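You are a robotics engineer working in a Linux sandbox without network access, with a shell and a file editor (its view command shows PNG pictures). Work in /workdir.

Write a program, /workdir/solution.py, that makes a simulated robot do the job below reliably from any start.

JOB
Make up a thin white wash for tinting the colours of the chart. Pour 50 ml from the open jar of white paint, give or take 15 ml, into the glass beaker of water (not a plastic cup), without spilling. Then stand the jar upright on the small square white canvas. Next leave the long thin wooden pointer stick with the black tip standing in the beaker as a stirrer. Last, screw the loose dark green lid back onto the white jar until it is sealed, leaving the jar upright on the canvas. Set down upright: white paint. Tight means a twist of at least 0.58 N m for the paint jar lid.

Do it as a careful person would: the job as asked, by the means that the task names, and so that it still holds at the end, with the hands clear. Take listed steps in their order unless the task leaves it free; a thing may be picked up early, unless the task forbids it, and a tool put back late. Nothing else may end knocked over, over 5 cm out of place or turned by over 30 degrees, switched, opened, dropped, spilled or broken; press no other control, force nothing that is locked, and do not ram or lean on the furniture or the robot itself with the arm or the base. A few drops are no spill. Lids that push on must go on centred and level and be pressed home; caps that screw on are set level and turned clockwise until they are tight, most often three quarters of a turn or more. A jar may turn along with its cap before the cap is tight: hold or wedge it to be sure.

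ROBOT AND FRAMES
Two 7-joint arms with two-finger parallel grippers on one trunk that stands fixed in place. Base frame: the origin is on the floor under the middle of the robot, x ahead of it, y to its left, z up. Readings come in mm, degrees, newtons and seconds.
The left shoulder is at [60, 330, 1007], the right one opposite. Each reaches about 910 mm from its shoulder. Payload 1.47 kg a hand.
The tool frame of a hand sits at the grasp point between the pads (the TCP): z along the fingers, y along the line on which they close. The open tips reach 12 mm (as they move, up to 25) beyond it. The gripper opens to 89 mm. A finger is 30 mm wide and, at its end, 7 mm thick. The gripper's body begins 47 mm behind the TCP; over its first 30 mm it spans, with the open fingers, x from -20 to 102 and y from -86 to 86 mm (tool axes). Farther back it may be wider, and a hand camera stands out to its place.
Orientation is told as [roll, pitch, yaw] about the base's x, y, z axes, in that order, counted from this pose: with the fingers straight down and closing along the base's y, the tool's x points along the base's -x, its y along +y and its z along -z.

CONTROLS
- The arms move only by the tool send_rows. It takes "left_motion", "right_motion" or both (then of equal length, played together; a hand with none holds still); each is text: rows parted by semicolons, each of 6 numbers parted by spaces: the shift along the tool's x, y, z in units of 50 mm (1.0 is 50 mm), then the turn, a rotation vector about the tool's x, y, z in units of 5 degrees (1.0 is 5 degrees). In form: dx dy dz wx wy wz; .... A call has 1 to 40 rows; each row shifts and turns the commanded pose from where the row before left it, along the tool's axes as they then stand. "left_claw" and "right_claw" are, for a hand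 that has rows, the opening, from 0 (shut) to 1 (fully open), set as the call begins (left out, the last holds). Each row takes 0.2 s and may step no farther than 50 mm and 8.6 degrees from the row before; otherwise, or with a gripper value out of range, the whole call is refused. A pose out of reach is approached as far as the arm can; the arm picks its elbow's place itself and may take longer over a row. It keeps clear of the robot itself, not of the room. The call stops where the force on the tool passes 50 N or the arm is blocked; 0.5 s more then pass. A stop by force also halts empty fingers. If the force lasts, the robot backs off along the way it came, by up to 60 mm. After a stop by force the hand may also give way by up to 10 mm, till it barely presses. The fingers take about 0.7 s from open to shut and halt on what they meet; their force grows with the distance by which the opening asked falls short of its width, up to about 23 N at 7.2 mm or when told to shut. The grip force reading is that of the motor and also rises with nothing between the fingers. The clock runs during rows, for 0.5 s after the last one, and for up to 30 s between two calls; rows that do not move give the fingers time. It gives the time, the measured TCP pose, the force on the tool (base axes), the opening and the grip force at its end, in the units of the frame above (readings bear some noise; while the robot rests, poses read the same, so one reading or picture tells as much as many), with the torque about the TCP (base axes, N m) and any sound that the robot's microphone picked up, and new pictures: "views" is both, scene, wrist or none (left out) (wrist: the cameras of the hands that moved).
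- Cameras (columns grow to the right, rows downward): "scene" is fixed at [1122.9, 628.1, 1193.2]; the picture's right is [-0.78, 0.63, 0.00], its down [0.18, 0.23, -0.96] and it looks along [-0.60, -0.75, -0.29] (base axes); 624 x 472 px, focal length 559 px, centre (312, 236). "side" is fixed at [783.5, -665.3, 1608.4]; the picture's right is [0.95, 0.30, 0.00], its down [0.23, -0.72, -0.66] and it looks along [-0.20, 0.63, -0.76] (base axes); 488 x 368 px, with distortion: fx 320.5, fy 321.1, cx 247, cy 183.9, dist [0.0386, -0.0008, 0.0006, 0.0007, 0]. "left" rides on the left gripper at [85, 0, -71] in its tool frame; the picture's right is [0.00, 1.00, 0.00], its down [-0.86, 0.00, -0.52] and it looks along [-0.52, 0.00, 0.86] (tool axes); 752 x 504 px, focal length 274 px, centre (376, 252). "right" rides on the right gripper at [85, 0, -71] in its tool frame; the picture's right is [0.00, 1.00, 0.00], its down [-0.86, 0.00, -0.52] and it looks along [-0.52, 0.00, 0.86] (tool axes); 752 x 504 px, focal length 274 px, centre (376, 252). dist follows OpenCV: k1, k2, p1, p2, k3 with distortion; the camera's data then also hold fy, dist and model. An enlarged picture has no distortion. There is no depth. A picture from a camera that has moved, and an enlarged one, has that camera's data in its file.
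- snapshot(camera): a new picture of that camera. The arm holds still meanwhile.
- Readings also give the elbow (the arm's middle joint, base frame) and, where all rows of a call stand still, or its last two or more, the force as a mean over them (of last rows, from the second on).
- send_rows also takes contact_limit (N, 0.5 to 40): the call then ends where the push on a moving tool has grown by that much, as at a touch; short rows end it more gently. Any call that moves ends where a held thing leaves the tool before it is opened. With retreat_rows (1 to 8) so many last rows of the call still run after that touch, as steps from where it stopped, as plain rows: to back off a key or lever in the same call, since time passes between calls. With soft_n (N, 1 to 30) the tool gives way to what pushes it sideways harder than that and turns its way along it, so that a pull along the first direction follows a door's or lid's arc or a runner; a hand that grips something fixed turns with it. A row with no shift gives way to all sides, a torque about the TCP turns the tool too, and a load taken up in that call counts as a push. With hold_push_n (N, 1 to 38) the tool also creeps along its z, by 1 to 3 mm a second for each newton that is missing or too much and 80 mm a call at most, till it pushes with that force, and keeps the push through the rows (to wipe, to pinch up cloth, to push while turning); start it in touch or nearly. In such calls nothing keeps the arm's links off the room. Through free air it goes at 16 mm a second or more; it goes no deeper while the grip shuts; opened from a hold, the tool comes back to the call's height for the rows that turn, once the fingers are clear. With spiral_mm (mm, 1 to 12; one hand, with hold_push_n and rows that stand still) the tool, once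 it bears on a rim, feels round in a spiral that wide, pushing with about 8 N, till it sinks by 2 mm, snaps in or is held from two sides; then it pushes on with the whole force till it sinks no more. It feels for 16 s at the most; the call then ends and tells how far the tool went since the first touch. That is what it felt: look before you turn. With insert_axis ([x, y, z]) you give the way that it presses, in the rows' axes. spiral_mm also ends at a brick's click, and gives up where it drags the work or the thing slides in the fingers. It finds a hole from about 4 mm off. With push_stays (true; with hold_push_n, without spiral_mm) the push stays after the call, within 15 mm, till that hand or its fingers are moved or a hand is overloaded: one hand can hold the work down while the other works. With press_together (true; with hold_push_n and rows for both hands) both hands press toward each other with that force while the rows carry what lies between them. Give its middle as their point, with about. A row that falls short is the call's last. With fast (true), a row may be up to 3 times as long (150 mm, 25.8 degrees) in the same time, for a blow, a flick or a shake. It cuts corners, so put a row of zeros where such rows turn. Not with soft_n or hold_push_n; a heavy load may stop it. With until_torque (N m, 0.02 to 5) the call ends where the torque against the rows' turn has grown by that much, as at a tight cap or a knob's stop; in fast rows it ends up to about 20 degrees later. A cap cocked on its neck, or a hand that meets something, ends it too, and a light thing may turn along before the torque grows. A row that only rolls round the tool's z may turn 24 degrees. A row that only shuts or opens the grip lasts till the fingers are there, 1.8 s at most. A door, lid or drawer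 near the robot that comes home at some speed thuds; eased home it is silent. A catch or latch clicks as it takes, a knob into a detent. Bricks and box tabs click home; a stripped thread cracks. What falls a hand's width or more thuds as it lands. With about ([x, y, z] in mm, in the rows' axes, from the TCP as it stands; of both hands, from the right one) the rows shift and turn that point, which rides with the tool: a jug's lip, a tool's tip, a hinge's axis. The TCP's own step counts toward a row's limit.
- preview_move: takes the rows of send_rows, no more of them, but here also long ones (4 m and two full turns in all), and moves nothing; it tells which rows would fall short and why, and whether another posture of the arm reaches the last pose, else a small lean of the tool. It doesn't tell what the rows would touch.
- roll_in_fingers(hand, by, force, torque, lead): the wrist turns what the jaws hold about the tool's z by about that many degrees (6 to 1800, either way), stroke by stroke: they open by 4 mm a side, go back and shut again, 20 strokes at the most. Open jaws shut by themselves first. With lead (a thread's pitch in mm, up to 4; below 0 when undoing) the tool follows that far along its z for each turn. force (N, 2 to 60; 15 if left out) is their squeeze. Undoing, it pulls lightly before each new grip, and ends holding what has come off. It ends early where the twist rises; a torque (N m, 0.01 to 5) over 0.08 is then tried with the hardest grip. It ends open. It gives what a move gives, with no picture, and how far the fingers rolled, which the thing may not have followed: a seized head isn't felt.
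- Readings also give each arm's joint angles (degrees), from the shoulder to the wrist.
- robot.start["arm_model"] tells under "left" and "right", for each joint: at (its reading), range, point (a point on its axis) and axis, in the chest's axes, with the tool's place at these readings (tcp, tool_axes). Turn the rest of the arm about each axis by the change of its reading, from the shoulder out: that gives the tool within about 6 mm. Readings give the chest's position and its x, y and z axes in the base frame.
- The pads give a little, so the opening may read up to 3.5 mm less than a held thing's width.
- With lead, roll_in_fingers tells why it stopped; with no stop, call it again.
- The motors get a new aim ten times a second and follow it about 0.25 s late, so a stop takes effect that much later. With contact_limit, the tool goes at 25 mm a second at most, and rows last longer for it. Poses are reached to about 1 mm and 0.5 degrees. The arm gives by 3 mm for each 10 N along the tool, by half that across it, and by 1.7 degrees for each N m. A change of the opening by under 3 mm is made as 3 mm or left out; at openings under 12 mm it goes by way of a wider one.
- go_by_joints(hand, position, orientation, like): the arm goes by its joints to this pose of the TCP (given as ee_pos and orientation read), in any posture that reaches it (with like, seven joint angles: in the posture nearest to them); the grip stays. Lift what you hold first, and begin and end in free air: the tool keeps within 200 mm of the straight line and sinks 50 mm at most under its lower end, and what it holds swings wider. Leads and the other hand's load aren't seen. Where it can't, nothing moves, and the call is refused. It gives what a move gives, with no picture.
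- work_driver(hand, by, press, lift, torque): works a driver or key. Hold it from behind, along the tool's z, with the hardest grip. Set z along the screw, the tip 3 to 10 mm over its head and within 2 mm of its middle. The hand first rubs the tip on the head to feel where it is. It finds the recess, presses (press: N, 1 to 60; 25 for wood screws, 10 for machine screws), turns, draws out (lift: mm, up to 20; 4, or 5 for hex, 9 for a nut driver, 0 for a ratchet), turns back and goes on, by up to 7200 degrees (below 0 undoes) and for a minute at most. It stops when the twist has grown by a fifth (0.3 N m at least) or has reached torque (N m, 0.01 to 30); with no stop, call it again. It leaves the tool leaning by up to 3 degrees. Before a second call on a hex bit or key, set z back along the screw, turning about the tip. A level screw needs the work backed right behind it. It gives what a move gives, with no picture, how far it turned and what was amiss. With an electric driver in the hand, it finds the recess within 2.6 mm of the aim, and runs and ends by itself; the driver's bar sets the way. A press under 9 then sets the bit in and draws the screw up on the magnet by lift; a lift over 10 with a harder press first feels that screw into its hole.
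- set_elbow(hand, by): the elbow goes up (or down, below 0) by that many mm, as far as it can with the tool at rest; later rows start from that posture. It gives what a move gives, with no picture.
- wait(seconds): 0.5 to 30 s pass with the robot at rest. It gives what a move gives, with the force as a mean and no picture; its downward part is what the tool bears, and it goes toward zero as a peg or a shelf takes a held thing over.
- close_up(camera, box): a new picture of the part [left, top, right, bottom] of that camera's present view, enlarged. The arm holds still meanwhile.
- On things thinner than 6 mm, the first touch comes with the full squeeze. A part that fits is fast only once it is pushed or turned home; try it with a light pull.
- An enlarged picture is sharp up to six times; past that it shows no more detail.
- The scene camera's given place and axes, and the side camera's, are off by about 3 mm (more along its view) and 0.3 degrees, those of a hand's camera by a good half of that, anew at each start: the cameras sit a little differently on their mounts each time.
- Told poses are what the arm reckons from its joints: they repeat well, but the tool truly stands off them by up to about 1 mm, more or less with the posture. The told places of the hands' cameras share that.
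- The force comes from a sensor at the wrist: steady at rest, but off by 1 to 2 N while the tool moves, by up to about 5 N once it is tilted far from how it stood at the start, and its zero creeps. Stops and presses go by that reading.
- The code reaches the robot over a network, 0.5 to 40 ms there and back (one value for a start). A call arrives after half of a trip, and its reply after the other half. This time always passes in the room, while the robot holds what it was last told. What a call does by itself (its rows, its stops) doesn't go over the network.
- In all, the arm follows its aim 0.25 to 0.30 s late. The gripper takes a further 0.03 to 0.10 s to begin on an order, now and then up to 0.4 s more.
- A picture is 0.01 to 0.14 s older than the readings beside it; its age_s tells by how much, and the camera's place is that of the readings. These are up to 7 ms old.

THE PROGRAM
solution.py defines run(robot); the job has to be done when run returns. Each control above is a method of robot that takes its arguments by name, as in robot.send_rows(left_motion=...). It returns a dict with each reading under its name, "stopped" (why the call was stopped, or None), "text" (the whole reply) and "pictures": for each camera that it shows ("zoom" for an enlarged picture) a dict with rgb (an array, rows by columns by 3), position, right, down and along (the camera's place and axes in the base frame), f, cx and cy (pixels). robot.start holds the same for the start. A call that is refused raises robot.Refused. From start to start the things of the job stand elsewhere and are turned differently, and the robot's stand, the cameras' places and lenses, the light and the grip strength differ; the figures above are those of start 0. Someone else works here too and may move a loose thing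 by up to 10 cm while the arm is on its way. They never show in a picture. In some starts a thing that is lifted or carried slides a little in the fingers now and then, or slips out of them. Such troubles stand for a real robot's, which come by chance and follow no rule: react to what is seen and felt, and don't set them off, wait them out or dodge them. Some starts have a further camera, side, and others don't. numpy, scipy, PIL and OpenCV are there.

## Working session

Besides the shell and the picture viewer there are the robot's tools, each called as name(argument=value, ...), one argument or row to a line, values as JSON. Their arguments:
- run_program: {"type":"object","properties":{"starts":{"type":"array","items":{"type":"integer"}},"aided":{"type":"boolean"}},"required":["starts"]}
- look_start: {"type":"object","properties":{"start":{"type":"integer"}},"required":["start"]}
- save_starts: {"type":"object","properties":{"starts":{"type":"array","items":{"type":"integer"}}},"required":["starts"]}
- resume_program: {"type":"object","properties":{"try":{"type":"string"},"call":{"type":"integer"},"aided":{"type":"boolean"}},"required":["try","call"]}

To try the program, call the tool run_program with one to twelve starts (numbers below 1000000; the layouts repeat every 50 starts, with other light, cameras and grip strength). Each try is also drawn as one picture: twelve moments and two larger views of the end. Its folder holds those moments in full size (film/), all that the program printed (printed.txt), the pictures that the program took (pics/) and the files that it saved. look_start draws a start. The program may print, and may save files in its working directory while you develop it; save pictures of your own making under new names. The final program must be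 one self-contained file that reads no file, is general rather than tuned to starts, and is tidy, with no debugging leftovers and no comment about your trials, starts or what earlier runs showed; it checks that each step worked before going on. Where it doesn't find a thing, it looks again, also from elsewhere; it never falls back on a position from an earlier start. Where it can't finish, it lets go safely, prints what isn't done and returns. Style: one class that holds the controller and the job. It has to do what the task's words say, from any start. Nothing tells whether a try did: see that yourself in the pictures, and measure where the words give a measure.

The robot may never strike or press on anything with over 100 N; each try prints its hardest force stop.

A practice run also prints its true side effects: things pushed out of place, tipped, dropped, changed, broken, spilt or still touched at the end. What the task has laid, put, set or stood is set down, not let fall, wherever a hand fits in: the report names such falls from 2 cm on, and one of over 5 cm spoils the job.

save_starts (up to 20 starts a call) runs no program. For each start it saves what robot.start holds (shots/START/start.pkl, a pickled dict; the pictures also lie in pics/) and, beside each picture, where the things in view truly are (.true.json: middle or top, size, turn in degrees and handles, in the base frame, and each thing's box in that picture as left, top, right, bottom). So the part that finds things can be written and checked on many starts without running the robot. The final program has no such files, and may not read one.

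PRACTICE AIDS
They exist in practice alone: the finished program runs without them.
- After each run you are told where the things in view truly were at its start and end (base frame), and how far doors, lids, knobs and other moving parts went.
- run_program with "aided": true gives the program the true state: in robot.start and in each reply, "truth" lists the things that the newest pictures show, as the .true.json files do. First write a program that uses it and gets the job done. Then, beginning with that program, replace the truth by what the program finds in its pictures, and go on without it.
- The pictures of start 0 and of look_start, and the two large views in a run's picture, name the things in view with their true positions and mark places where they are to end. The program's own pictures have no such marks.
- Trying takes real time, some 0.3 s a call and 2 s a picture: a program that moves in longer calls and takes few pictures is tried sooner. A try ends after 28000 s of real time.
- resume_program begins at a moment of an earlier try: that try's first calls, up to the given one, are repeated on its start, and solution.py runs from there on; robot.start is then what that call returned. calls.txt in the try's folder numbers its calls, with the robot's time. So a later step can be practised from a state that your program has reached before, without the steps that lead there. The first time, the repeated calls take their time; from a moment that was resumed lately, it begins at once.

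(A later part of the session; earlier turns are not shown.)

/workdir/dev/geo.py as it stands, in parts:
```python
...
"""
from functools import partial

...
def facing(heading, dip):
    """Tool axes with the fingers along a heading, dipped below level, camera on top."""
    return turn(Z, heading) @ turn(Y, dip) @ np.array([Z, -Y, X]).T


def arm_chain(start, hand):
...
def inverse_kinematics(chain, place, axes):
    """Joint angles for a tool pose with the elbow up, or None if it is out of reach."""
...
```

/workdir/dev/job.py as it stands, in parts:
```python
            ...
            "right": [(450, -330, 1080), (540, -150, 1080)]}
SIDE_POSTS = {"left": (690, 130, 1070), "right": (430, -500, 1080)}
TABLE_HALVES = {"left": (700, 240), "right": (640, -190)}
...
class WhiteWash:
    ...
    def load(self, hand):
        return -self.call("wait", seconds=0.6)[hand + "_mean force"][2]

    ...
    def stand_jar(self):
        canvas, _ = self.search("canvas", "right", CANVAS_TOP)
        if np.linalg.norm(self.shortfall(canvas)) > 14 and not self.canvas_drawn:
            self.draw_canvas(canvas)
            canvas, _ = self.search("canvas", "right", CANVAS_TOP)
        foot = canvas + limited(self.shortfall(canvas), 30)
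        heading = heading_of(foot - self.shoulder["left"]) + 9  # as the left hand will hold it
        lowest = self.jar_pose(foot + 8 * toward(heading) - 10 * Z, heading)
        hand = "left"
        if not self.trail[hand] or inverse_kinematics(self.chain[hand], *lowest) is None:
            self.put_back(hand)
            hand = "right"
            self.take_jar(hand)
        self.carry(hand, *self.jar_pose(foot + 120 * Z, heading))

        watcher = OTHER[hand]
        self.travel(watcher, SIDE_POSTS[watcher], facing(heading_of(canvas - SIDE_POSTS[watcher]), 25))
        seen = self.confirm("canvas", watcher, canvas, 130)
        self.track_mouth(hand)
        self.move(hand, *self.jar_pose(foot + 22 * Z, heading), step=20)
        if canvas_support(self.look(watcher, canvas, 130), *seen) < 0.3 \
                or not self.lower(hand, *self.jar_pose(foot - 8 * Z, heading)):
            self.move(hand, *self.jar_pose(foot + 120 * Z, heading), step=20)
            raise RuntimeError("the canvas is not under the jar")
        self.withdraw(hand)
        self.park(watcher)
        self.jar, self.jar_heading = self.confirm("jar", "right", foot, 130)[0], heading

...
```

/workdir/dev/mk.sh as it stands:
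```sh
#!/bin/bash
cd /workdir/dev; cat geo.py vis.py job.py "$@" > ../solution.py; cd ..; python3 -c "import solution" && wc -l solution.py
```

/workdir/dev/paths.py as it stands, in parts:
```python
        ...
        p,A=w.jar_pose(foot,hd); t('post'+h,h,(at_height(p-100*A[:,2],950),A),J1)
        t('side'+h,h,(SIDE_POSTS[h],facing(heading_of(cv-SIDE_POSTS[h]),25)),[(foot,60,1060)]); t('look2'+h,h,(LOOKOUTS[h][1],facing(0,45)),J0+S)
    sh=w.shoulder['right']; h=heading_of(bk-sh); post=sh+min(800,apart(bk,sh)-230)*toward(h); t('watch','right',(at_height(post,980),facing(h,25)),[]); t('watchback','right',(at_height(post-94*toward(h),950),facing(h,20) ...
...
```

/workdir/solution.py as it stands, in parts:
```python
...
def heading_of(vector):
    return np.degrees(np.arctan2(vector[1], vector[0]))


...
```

```bash
cd /workdir && sed -i 's/^from functools import partial$/from functools import partial\nfrom itertools import product/' dev/geo.py && cat > dev/t.py <<'EOF'
exec(open('dev/geo.py').read())
import pickle
np.set_printoptions(precision=0,suppress=True,linewidth=200)
s=pickle.load(open('shots/0/start.pkl','rb'))
ch={h:arm_chain(s,h) for h in('left','right')}; print(ch['left']['limits'].T)
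for h,p,hd in [('left',(x,130,1070),hd) for x in(600,640,680) for hd in(-60,-80)]+[('right',(450,-520,1080),hd) for hd in(25,40)]:
    print(h,p,hd,[inverse_kinematics(ch[h],np.array(p,float),facing(hd,d)) for d in(25,35,42)])
EOF
python3 dev/t.py
```

```text
[[-175. -116. -175.   -3. -175.  -95. -175.]
 [ 175.  118.  175.  181.  175.  178.  175.]]
left (600, 130, 1070) -60 [array([  -5.,   21.,    0.,  101., -101.,  -56.,   67.]), array([  -2.,   22.,    0.,   90., -119.,  -55.,   87.]), array([ 11.,  -2.,   0., 117.,  54.,  44., -83.])]
left (600, 130, 1070) -80 [array([  -4.,   39.,    0.,   72., -112.,  -76.,   73.]), array([  -2.,   40.,    0.,   62., -124.,  -77.,   85.]), array([  5.,   7.,   0., 104.,  52.,  65., -96.])]
left (640, 130, 1070) -60 [array([  -4.,   29.,    0.,   88., -104.,  -57.,   73.]), array([  -1.,   31.,    0.,   75., -122.,  -58.,   93.]), array([ 10.,   6.,   0., 108.,  53.,  45., -82.])]
left (640, 130, 1070) -80 [array([  -3.,   53.,    0.,   45., -114.,  -81.,   85.]), None, array([  4.,  15.,   0.,  94.,  51.,  67., -95.])]
left (680, 130, 1070) -60 [array([  -4.,   38.,    0.,   71., -108.,  -59.,   82.]), array([  -0.,   43.,    0.,   53., -127.,  -62.,  103.]), array([  9.,  13.,   0.,  98.,  52.,  47., -81.])]
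left (680, 130, 1070) -80 [None, None, array([  4.,  23.,   0.,  82.,  50.,  69., -93.])]
right (450, -520, 1080) 25 [array([ -60.,    6.,    0.,  122., -108.,  -72.,   56.]), array([ -57.,    4.,    0.,  114., -119.,  -68.,   70.]), array([-45., -24.,   0., 134.,  52.,  62., -93.])]
right (450, -520, 1080) 40 [array([ -58.,   17.,    0.,  107., -115.,  -83.,   56.]), array([ -55.,   15.,    0.,  101., -124.,  -79.,   65.]), array([ -49.,  -15.,    0.,  125.,   50.,   76., -104.])]
```

```bash
cd /workdir && python3 - <<'EOF'
s=open('dev/job.py').read()
s=s.replace('''SIDE_POSTS = {"left": (690, 130, 1070), "right": (430, -500, 1080)}''','''SIDE_POSTS = {"left": ((680, 110, 1070), facing(-70, 42)), "right": ((450, -520, 1080), facing(30, 42))}''')
s=s.replace('''SIDE_POSTS[watcher], facing(heading_of(canvas - SIDE_POSTS[watcher]), 25))''','''*SIDE_POSTS[watcher])''')
open('dev/job.py','w').write(s)
s=open('dev/paths.py').read().replace('(SIDE_POSTS[h],facing(heading_of(cv-SIDE_POSTS[h]),25))','SIDE_POSTS[h]'); open('dev/paths.py','w').write(s)
EOF
python3 dev/paths.py | grep side; bash dev/mk.sh dbg.py; python3 -m pyflakes solution.py 2>/dev/null | head
```

```text
sideleft 188 
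sideright 51 
1062 solution.py
```

run_program(
  starts=[0,3,5,13],
)

```text
start 0: the program ran to its end; ended at 478 s after 321 calls; force stops 0; side effects: none; picture: runs/007_start0/film.png
truly, at the start (base frame, mm): white paint jar middle [720.0, -50.0, 824.0], turned -90.0 degrees; brush water pot middle [811.0, 234.0, 809.0], turned 114.0 degrees; mini canvas middle [720.0, -344.0, 768.0], turned 82.0 degrees; pointer stick middle [656.0, 94.0, 765.0], turned 8.0 degrees; masking tape strip middle [536.0, 25.0, 761.0], turned -90.0 degrees; masking tape strip middle [561.0, 25.0, 761.0], turned -90.0 degrees; paint jar lid middle [590.0, -150.0, 771.0], turned -90.0 degrees; masking tape strip middle [586.0, 25.0, 761.0], turned -90.0 degrees
truly, at the end (base frame, mm): white paint jar middle [698.0, -320.0, 839.0], turned -125.0 degrees; brush water pot middle [811.0, 234.0, 809.0], turned 114.0 degrees; mini canvas middle [698.0, -322.0, 768.0], turned 83.0 degrees; pointer stick middle [850.0, 220.0, 881.0], turned 164.0 degrees; pencil middle [570.0, -380.0, 764.0], turned -84.0 degrees; eraser middle [615.0, -370.0, 766.0], turned -102.0 degrees; taped chart of green mixes middle [634.0, 191.0, 761.0], turned -90.0 degrees; masking tape strip middle [536.0, 25.0, 761.0], turned -90.0 degrees; masking tape strip middle [561.0, 25.0, 761.0], turned -90.0 degrees; masking tape strip middle [586.0, 25.0, 761.0], turned -90.0 degrees; masking tape strip middle [611.0, 25.0, 761.0], turned -90.0 degrees; masking tape strip middle [636.0, 25.0, 761.0], turned -90.0 degrees; long tape strip middle [704.0, 80.0, 762.0], turned -90.0 degrees; masking tape strip middle [662.0, 25.0, 761.0], turned -90.0 degrees; masking tape strip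 middle [687.0, 25.0, 761.0], turned -90.0 degrees
truly, parts that move: ochre tube lid turns from 0 (shut) to 150 (open) degrees: -0 at the start, -0 to -0 on the way, -0 at the end; lemon tube lid turns from 0 (shut) to 150 (open) degrees: -0 at the start, -0 to -0 on the way, -0 at the end; magenta tube lid turns from 0 (shut) to 150 (open) degrees: 0 at the start, 0 to 0 on the way, 0 at the end; paint scale tare button slides from 0 (shut) to 2 (open) mm: -0 at the start, -0 to -0 on the way, -0 at the end
stand_jar: stopped in row 10 (right hand): the held thing left the tool; the commanded pose is now the measured one
close_jar: stopped in row 9 (right hand): the held thing left the tool; the commanded pose is now the measured one
close_jar: the lid did not go onto the neck
close_jar: the lid did not go onto the neck
close_jar: the lid did not go onto the neck
close_jar: the lid did not go onto the neck
Not done: screw the lid on

start 3: the program ran to its end; ended at 252 s after 189 calls; force stops 0; side effects: jar white tipped; picture: runs/007_start3/film.png
truly, at the start (base frame, mm): white paint jar middle [620.0, -50.0, 824.0], turned -90.0 degrees; brush water pot middle [678.0, 354.0, 809.0], turned 62.0 degrees; mini canvas middle [573.0, -256.0, 768.0], turned 82.0 degrees; pointer stick middle [556.0, 95.0, 765.0], turned 8.0 degrees; masking tape strip middle [436.0, 25.0, 761.0], turned -90.0 degrees; masking tape strip middle [461.0, 25.0, 761.0], turned -90.0 degrees; taped chart of green mixes middle [534.0, 191.0, 761.0], turned -90.0 degrees; paint jar lid middle [490.0, -150.0, 771.0], turned -90.0 degrees; masking tape strip middle [486.0, 25.0, 761.0], turned -90.0 degrees; masking tape strip middle [511.0, 25.0, 761.0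], turned -90.0 degrees; masking tape strip middle [536.0, 25.0, 761.0], turned -90.0 degrees; masking tape strip middle [562.0, 25.0, 761.0], turned -90.0 degrees; long tape strip middle [604.0, 80.0, 761.0], turned -90.0 degrees; masking tape strip middle [587.0, 25.0, 761.0], turned -90.0 degrees; long tape strip middle [604.0, 31.0, 761.0], turned -90.0 degrees
truly, at the end (base frame, mm): white paint jar middle [557.0, -104.0, 797.0], turned 173.0 degrees; brush water pot middle [678.0, 354.0, 809.0], turned 62.0 degrees; mini canvas middle [574.0, -255.0, 768.0], turned 83.0 degrees; pointer stick middle [722.0, 357.0, 880.0], turned -178.0 degrees; pencil middle [470.0, -380.0, 764.0], turned -84.0 degrees; eraser middle [515.0, -370.0, 766.0], turned -102.0 degrees; taped chart of green mixes middle [534.0, 191.0, 761.0], turned -90.0 degrees; long tape strip middle [604.0, 80.0, 761.0], turned -90.0 degrees; masking tape strip middle [461.0, 25.0, 761.0], turned -90.0 degrees; masking tape strip middle [486.0, 25.0, 761.0], turned -90.0 degrees; masking tape strip middle [436.0, 25.0, 761.0], turned -90.0 degrees; masking tape strip middle [511.0, 25.0, 761.0], turned -90.0 degrees; masking tape strip middle [536.0, 25.0, 761.0], turned -90.0 degrees; masking tape strip middle [562.0, 25.0, 761.0], turned -90.0 degrees; taped chart of red mixes middle [708.0, 192.0, 761.0], turned -90.0 degrees; masking tape strip middle [587.0, 25.0, 761.0], turned -90.0 degrees
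truly, parts that move: lemon tube lid turns from 0 (shut) to 150 (open) degrees: -0 at the start, -0 to -0 on the way, -0 at the end; ochre tube lid turns from 0 (shut) to 150 (open) degrees: -0 at the start, -0 to -0 on the way, -0 at the end; magenta tube lid turns from 0 (shut) to 150 (open) degrees: 0 at the start, 0 to 0 on the way, 0 at the end; paint scale tare button slides from 0 (shut) to 2 (open) mm: -0 at the start, -0 to -0 on the way, -0 at the end
close_jar: stopped in row 1 (right hand): the held thing left the tool; the commanded pose is now the measured one
close_jar: the right fingers did not close on the lid
close_jar: the right fingers did not close on the lid
close_jar: the right fingers did not close on the lid
close_jar: the right fingers did not close on the lid
Not done: screw the lid on

start 5: the program ran to its end; ended at 245 s after 188 calls; force stops 0; side effects: jar white tipped; picture: runs/007_start5/film.png
truly, at the start (base frame, mm): white paint jar middle [670.0, -50.0, 824.0], turned -90.0 degrees; brush water pot middle [788.0, 240.0, 809.0], turned -92.0 degrees; mini canvas middle [684.0, -240.0, 768.0], turned -39.0 degrees; pointer stick middle [606.0, 94.0, 765.0], turned 8.0 degrees; paint jar lid middle [540.0, -150.0, 771.0], turned -90.0 degrees; masking tape strip middle [486.0, 25.0, 761.0], turned -90.0 degrees; masking tape strip middle [511.0, 25.0, 761.0], turned -90.0 degrees; masking tape strip middle [536.0, 25.0, 761.0], turned -90.0 degrees; masking tape strip middle [561.0, 25.0, 761.0], turned -90.0 degrees
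truly, at the end (base frame, mm): white paint jar middle [636.0, -86.0, 797.0], turned -159.0 degrees; brush water pot middle [788.0, 240.0, 809.0], turned -92.0 degrees; mini canvas middle [683.0, -237.0, 768.0], turned -38.0 degrees; pointer stick middle [835.0, 243.0, 886.0], turned -175.0 degrees; pencil middle [520.0, -380.0, 764.0], turned -84.0 degrees; eraser middle [565.0, -370.0, 766.0], turned -102.0 degrees; taped chart of green mixes middle [584.0, 191.0, 761.0], turned -90.0 degrees; masking tape strip middle [486.0, 25.0, 761.0], turned -90.0 degrees; masking tape strip middle [511.0, 25.0, 761.0], turned -90.0 degrees; masking tape strip middle [536.0, 25.0, 761.0], turned -90.0 degrees; masking tape strip middle [561.0, 25.0, 761.0], turned -90.0 degrees; long tape strip middle [654.0, 80.0, 761.0], turned -90.0 degrees; masking tape strip middle [586.0, 25.0, 761.0], turned -90.0 degrees; masking tape strip middle [612.0, 25.0, 761.0], turned -90.0 degrees; paint jar lid middle [615.0, -32.0, 799.0], turned 26.0 degrees; masking tape strip middle [637.0, 25.0, 761.0], turned -90.0 degrees
truly, parts that move: ochre tube lid turns from 0 (shut) to 150 (open) degrees: -0 at the start, -0 to -0 on the way, -0 at the end; lemon tube lid turns from 0 (shut) to 150 (open) degrees: -0 at the start, -0 to -0 on the way, -0 at the end; magenta tube lid turns from 0 (shut) to 150 (open) degrees: 0 at the start, 0 to 0 on the way, 0 at the end; paint scale tare button slides from 0 (shut) to 2 (open) mm: -0 at the start, -0 to -0 on the way, -0 at the end
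close_jar: stopped in row 1 (right hand): the held thing left the tool; the commanded pose is now the measured one
close_jar: stopped in row 1 (right hand): the held thing left the tool; the commanded pose is now the measured one
close_jar: the right fingers did not close on the lid
close_jar: the right fingers did not close on the lid
close_jar: the right fingers did not close on the lid
Not done: screw the lid on

start 13: the program ran to its end; ended at 285 s after 207 calls; force stops 0; side effects: jar white tipped; picture: runs/007_start13/film.png
truly, at the start (base frame, mm): white paint jar middle [670.0, -100.0, 824.0], turned -90.0 degrees; brush water pot middle [772.0, 138.0, 809.0], turned -146.0 degrees; mini canvas middle [741.0, -391.0, 768.0], turned -87.0 degrees; pointer stick middle [606.0, 44.0, 765.0], turned 8.0 degrees; masking tape strip middle [486.0, -25.0, 761.0], turned -90.0 degrees; masking tape strip middle [511.0, -25.0, 761.0], turned -90.0 degrees; masking tape strip middle [536.0, -25.0, 761.0], turned -90.0 degrees; taped chart of green mixes middle [584.0, 141.0, 761.0], turned -90.0 degrees; masking tape strip middle [561.0, -25.0, 761.0], turned -90.0 degrees
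truly, at the end (base frame, mm): white paint jar middle [709.0, -222.0, 796.0], turned 168.0 degrees; brush water pot middle [772.0, 138.0, 809.0], turned -146.0 degrees; mini canvas middle [709.0, -371.0, 768.0], turned -97.0 degrees; pointer stick middle [814.0, 134.0, 881.0], turned 174.0 degrees; pencil middle [520.0, -430.0, 764.0], turned -84.0 degrees; eraser middle [565.0, -420.0, 766.0], turned -102.0 degrees; taped chart of green mixes middle [584.0, 141.0, 761.0], turned -90.0 degrees; masking tape strip middle [486.0, -25.0, 761.0], turned -90.0 degrees; masking tape strip middle [511.0, -25.0, 761.0], turned -90.0 degrees; masking tape strip middle [536.0, -25.0, 761.0], turned -90.0 degrees; long tape strip middle [654.0, 30.0, 761.0], turned -90.0 degrees; paint jar lid middle [721.0, -166.0, 796.0], turned 168.0 degrees; masking tape strip middle [561.0, -25.0, 761.0], turned -90.0 degrees; masking tape strip middle [586.0, -25.0, 761.0], turned -90.0 degrees; masking tape strip middle [612.0, -25.0, 761.0], turned -90.0 degrees; taped chart of red mixes middle [758.0, 142.0, 761.0], turned -90.0 degrees
truly, parts that move: ochre tube lid turns from 0 (shut) to 150 (open) degrees: -0 at the start, -0 to -0 on the way, -0 at the end; magenta tube lid turns from 0 (shut) to 150 (open) degrees: 0 at the start, 0 to 0 on the way, 0 at the end; lemon tube lid turns from 0 (shut) to 150 (open) degrees: -0 at the start, -0 to -0 on the way, -0 at the end; paint scale tare button slides from 0 (shut) to 2 (open) mm: -0 at the start, -0 to -0 on the way, -0 at the end
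close_jar: the right fingers did not close on the lid
close_jar: the right fingers did not close on the lid
close_jar: the right fingers did not close on the lid
close_jar: the right fingers did not close on the lid
close_jar: the right fingers did not close on the lid
Not done: screw the lid on
```

```bash
cd /workdir; sed -n '/STEP close_jar/,$p' runs/007_start3/log.txt | head -58 | cut -c1-215
```

```text
122 151.8 STEP close_jar state {'water': 41.5, 'poured': 50.85, 'canvas_drawn': False, 'jar': [578.2, -259.0, 776.0], 'jar_heading': -39.75, 'lid_turn': 0.0}
123 151.8   SEE find_jar ('#123', [640.0, -190.0, 776.0], 200) -> ([578.2, -259.0, 776.0], 48.0, 0.84) 0.4s
124 151.8   SEE find_jar ('#124', [578.2, -259.0, 776.0], 70) -> ([578.2, -259.0, 776.0], 51.0, 0.84) 0.2s
125 151.8   SEE find_lid ('#125', [640.0, -190.0, 781.5], 200) -> ([494.5, -151.0, 781.5], 0.0, 0.35) 0.2s
126 151.8   SEE find_lid ('#126', [494.5, -151.0, 781.5], 70) -> ([493.8, -150.8, 781.5], 0.0, 0.34) 0.1s
127 154.9 travel<take_lid<start_lid R [493.8, -150.3, 950.0] h38/d90 j [16, 1, 7, 119, 0, 60, -15] F [0.4, -0.1, 0.1] [0.02, 0.07, -0.01] w 88.8
128 154.9   SEE find_lid ('#128', [493.8, -150.8, 781.5], 24) -> ([492.5, -150.2, 781.5], 0.0, 0.61) 0.1s
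129 159.3 move<take_lid<start_lid R [493.6, -150.5, 950.1] h128/d90 j [15, 1, 8, 119, 0, 60, -105] F [0.3, 0.2, 0.2] [-0.01, 0.04, 0.0] w 88.8
130 159.3   SEE find_lid ('#130', [492.5, -150.2, 781.5], 24) -> ([494.8, -152.5, 781.5], 0.0, 0.48) 0.1s
131 161.2 move<take_lid<start_lid R [494.7, -150.4, 826.6] h128/d90 j [21, 12, 2, 127, -1, 41, -105] F [0.3, 0.0, 0.0] [0.02, 0.06, 0.0] w 88.8
132 161.2   SEE find_lid ('#132', [494.8, -150.2, 781.5], 24) -> ([492.5, -149.5, 781.5], 0.0, 0.44) 0.1s
133 163.2 move<take_lid<start_lid R [494.8, -150.1, 783.0] h128/d90 j [21, 18, 2, 128, -1, 34, -104] F [0.3, 0.0, 0.0] [0.01, 0.04, 0.0] w 88.8
134 165.0 grasp<take_lid<start_lid R [494.5, -150.2, 782.7] h128/d90 j [21, 18, 2, 128, -1, 34, -104] F [0.3, 0.1, 0.1] [0.0, 0.04, 0.0] w 69.2
135 165.0   SEE held_lid #135 [-21.5, 3.2, 13.8] 0.35
136 167.6 move<carry<take_lid R [494.9, -150.2, 950.1] h128/d90 j [20, 1, 3, 118, 0, 60, -105] F [0.2, 0.3, -0.3] [-0.02, 0.03, 0.0] w 69.2
137 169.4 move<carry<swing R [494.9, -150.3, 949.7] h104/d90 j [20, 1, 3, 118, 0, 60, -82] F [0.1, 0.0, -0.1] [0.01, 0.02, 0.0] w 69.2
138 171.2 move<carry<swing R [494.8, -150.2, 949.6] h80/d90 j [20, 1, 3, 118, 0, 60, -58] F [0.2, 0.0, 0.0] [0.0, 0.03, 0.01] w 69.2
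139 173.8 move<carry<start_lid R [567.7, -320.5, 950.1] h80/d90 j [8, 8, -7, 110, 1, 62, -80] F [0.8, 0.2, -0.1] [-0.01, 0.13, 0.0] w 69.2
140 173.8   SEE held_lid #140 [2.3, 1.4, 1.0] 0.52
141 175.7 move<carry<start_lid R [576.7, -259.9, 952.4] h80/d90 j [11, 10, -4, 106, 1, 63, -73] F [0.4, 0.1, -0.3] [0.01, 0.07, 0.01] w 69.2
142 176.5 move<carry<start_lid R [577.3, -260.4, 935.2] h80/d90 j [11, 12, -4, 108, 1, 60, -73] F [0.3, -0.1, 0.3] [0.04, 0.04, 0.0] w 69.2
143 179.8 lower<start_lid<close_jar R [576.8, -260.0, 908.4] h80/d90 j [11, 13, -4, 111, 1, 56, -73] F [0.0, 0.3, 0.7] [-0.06, -0.01, 0.0] w 69.2
143 179.8   TEXT ["stopped in row 13 (right hand): the force on the tool changed by as much as was asked; the commanded pose now lies on the row's line, as far along as "]
144 180.9 start_lid<close_jar R [577.4, -259.9, 908.0] h80/d90 j [11, 13, -4, 110, 1, 56, -73] F [-3.3, 0.4, 9.4] [-0.06, 0.21, -0.02] w 69.2
145 185.9 twist<start_lid<close_jar R [562.8, -220.9, 907.0] h-50/d90 j [24, 12, -12, 112, 3, 56, 60] F [-1.5, -2.6, 11.2] [-0.35, 0.27, 0.04] w 69.2
146 187.3 release<start_lid<close_jar R [562.8, -221.1, 907.1] h-50/d90 j [24, 12, -12, 112, 3, 56, 60] F [0.4, -0.1, 0.3] [0.03, 0.06, 0.01] w 88.8
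147 188.7 move<start_lid<close_jar R [577.9, -235.2, 942.6] h-50/d89 j [22, 12, -13, 106, 4, 62, 58] F [0.5, 0.3, 0.1] [-0.02, 0.09, 0.0] w 88.8
148 189.5 move<start_lid<close_jar R [578.9, -235.5, 950.7] h-50/d90 j [22, 12, -13, 105, 3, 64, 58] F [0.1, 0.2, -0.1] [0.0, 0.02, 0.0] w 88.8
149 191.8 travel<tighten_lid<close_jar R [578.8, -235.9, 950.3] h30/d90 j [11, 12, -1, 105, 0, 63, -20] F [0.4, 0.0, 0.0] [0.02, 0.07, 0.0] w 88.8
150 193.4 move<tighten_lid<close_jar R [579.3, -233.5, 916.4] h30/d89 j [11, 14, 0, 108, 1, 58, -21] F [-3.7, 1.9, 10.7] [0.41, 0.38, 0.07] w 89.6
151 194.3 move<tighten_lid<close_jar R [579.4, -233.1, 915.0] h30/d89 j [10, 14, 0, 108, 1, 58, -21] F [-5.9, 4.6, 19.2] [0.78, 0.65, 0.06] w 90.0
152 196.7 grasp<tighten_lid<close_jar R [579.3, -239.9, 903.7] h30/d89 j [11, 14, -1, 110, 0, 56, -20] F [0.4, -0.5, 1.1] [0.03, 0.06, 0.0] w 32.8
152 196.7   TEXT ['stopped in row 1 (right hand): the held thing left the tool; the commanded pose is now the measured one']
152 196.7 TROUBLE RuntimeError('stopped in row 1 (right hand): the held thing left the tool; the commanded pose is now the measured one') 5
152 196.7 STEP clear_hands state {'water': 41.5, 'poured': 50.85, 'canvas_drawn': False, 'jar': [579.1, -236.3, 776.0], 'jar_heading': -39.75, 'lid_turn': 129.9}
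153 197.5 release<withdraw<put_back L [470.0, 250.4, 1080.2] h-0/d45 j [14, -41, -1, 153, -23, 26, 29] F [0.2, 0.3, -0.1] [-0.03, 0.0, 0.05] w 88.8
154 198.9 release<withdraw<put_back R [582.0, -239.8, 909.7] h30/d89 j [10, 14, -1, 109, 0, 56, -20] F [1.6, -0.6, 8.6] [0.21, 0.21, -0.02] w 86.8
155 200.3 withdraw<put_back<clear_hands R [579.5, -239.0, 963.4] h30/d89 j [11, 11, -1, 104, -1, 64, -20] F [0.2, 0.1, -0.4] [0.0, 0.04, 0.01] w 88.8
156 201.1 withdraw<put_back<clear_hands R [579.9, -240.0, 969.4] h30/d89 j [10, 10, -1, 104, 0, 65, -20] F [0.3, 0.2, 0.0] [-0.02, 0.07, 0.0] w 88.8
157 203.0 travel<park<withdraw R [449.3, -330.3, 1080.1] h-0/d45 j [0, -49, 0, 158, 0, 26, 0] F [0.3, 0.4, -0.1] [-0.01, 0.03, 0.0] w 88.8
157 203.0 STEP close_jar state {'water': 41.5, 'poured': 50.85, 'canvas_drawn': False, 'jar': [579.1, -236.3, 776.0], 'jar_heading': -39.75, 'lid_turn': 129.9}
158 205.8 travel<tighten_lid<close_jar R [579.2, -237.1, 950.2] h30/d90 j [9, 12, 1, 106, 0, 63, -20] F [0.4, 0.0, 0.2] [0.02, 0.07, 0.01] w 88.8
159 208.2 move<tighten_lid<close_jar R [578.7, -236.0, 908.9] h30/d90 j [9, 14, 2, 109, 0, 57, -20] F [0.2, 0.1, 0.0] [0.01, 0.03, 0.0] w 88.8
160 209.6 grasp<tighten_lid<close_jar R [579.3, -236.1, 909.1] h30/d90 j [9, 14, 2, 109, 0, 57, -20] F [0.2, 0.1, 0.1] [0.01, 0.04, 0.01] w 0.0
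160 209.6 TROUBLE RuntimeError('the right fingers did not close on the lid') 4
160 209.6 STEP clear_hands state {'water': 41.5, 'poured': 50.85, 'canvas_drawn': False, 'jar': [579.1, -236.3, 776.0], 'jar_heading': -39.75, 'lid_turn': 129.9}
161 210.4 release<withdraw<put_back L [470.0, 250.4, 1080.2] h-0/d45 j [14, -41, -1, 153, -23, 26, 29] F [0.6, 0.2, -0.3] [-0.03, 0.02, 0.05] w 88.8
162 211.8 release<withdraw<put_back R [579.2, -236.1, 909.1] h30/d90 j [9, 14, 2, 109, 0, 57, -20] F [0.2, 0.1, 0.0] [0.01, 0.03, 0.01] w 88.8
163 213.3 withdraw<put_back<clear_hands R [579.0, -236.3, 969.4] h30/d90 j [9, 11, 2, 103, 0, 66, -20] F [0.3, 0.1, 0.1] [0.02, 0.06, 0.01] w 88.8
164 214.1 withdraw<put_back<clear_hands R [578.9, -236.3, 969.0] h30/d90 j [9, 11, 2, 103, 0, 66, -20] F [0.2, 0.2, 0.1] [0.01, 0.05, 0.01] w 88.8
165 216.1 travel<park<withdraw R [450.1, -329.8, 1080.6] h-0/d45 j [0, -49, 0, 158, 0, 26, 0] F [0.3, 0.2, 0.0] [-0.01, 0.03, 0.02] w 88.8
165 216.1 STEP close_jar state {'water': 41.5, 'poured': 50.85, 'canvas_drawn': False, 'jar': [579.1, -236.3, 776.0], 'jar_heading': -39.75, 'lid_turn': 129.9}
166 218.1 travel<tighten_lid<close_jar R [579.4, -236.2, 950.1] h30/d90 j [9, 12, 1, 105, 0, 63, -20] F [0.2, 0.1, 0.3] [0.01, 0.04, 0.01] w 88.8
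167 219.7 move<tighten_lid<close_jar R [578.9, -236.2, 909.4] h30/d90 j [9, 14, 1, 109, 0, 57, -20] F [0.3, 0.1, 0.1] [0.0, 0.05, 0.0] w 88.8
168 221.4 grasp<tighten_lid<close_jar R [578.9, -236.2, 909.5] h30/d90 j [9, 14, 1, 109, 0, 57, -20] F [0.4, 0.1, 0.1] [0.01, 0.05, 0.0] w 0.0
168 221.4 TROUBLE RuntimeError('the right fingers did not close on the lid') 4
168 221.4 STEP clear_hands state {'water': 41.5, 'poured': 50.85, 'canvas_drawn': False, 'jar': [579.1, -236.3, 776.0], 'jar_heading': -39.75, 'lid_turn': 129.9}
169 222.2 release<withdraw<put_back L [470.0, 250.4, 1080.2] h-0/d45 j [14, -41, -1, 153, -23, 26, 29] F [0.2, 1.0, -0.2] [-0.11, -0.03, -0.04] w 88.8
```

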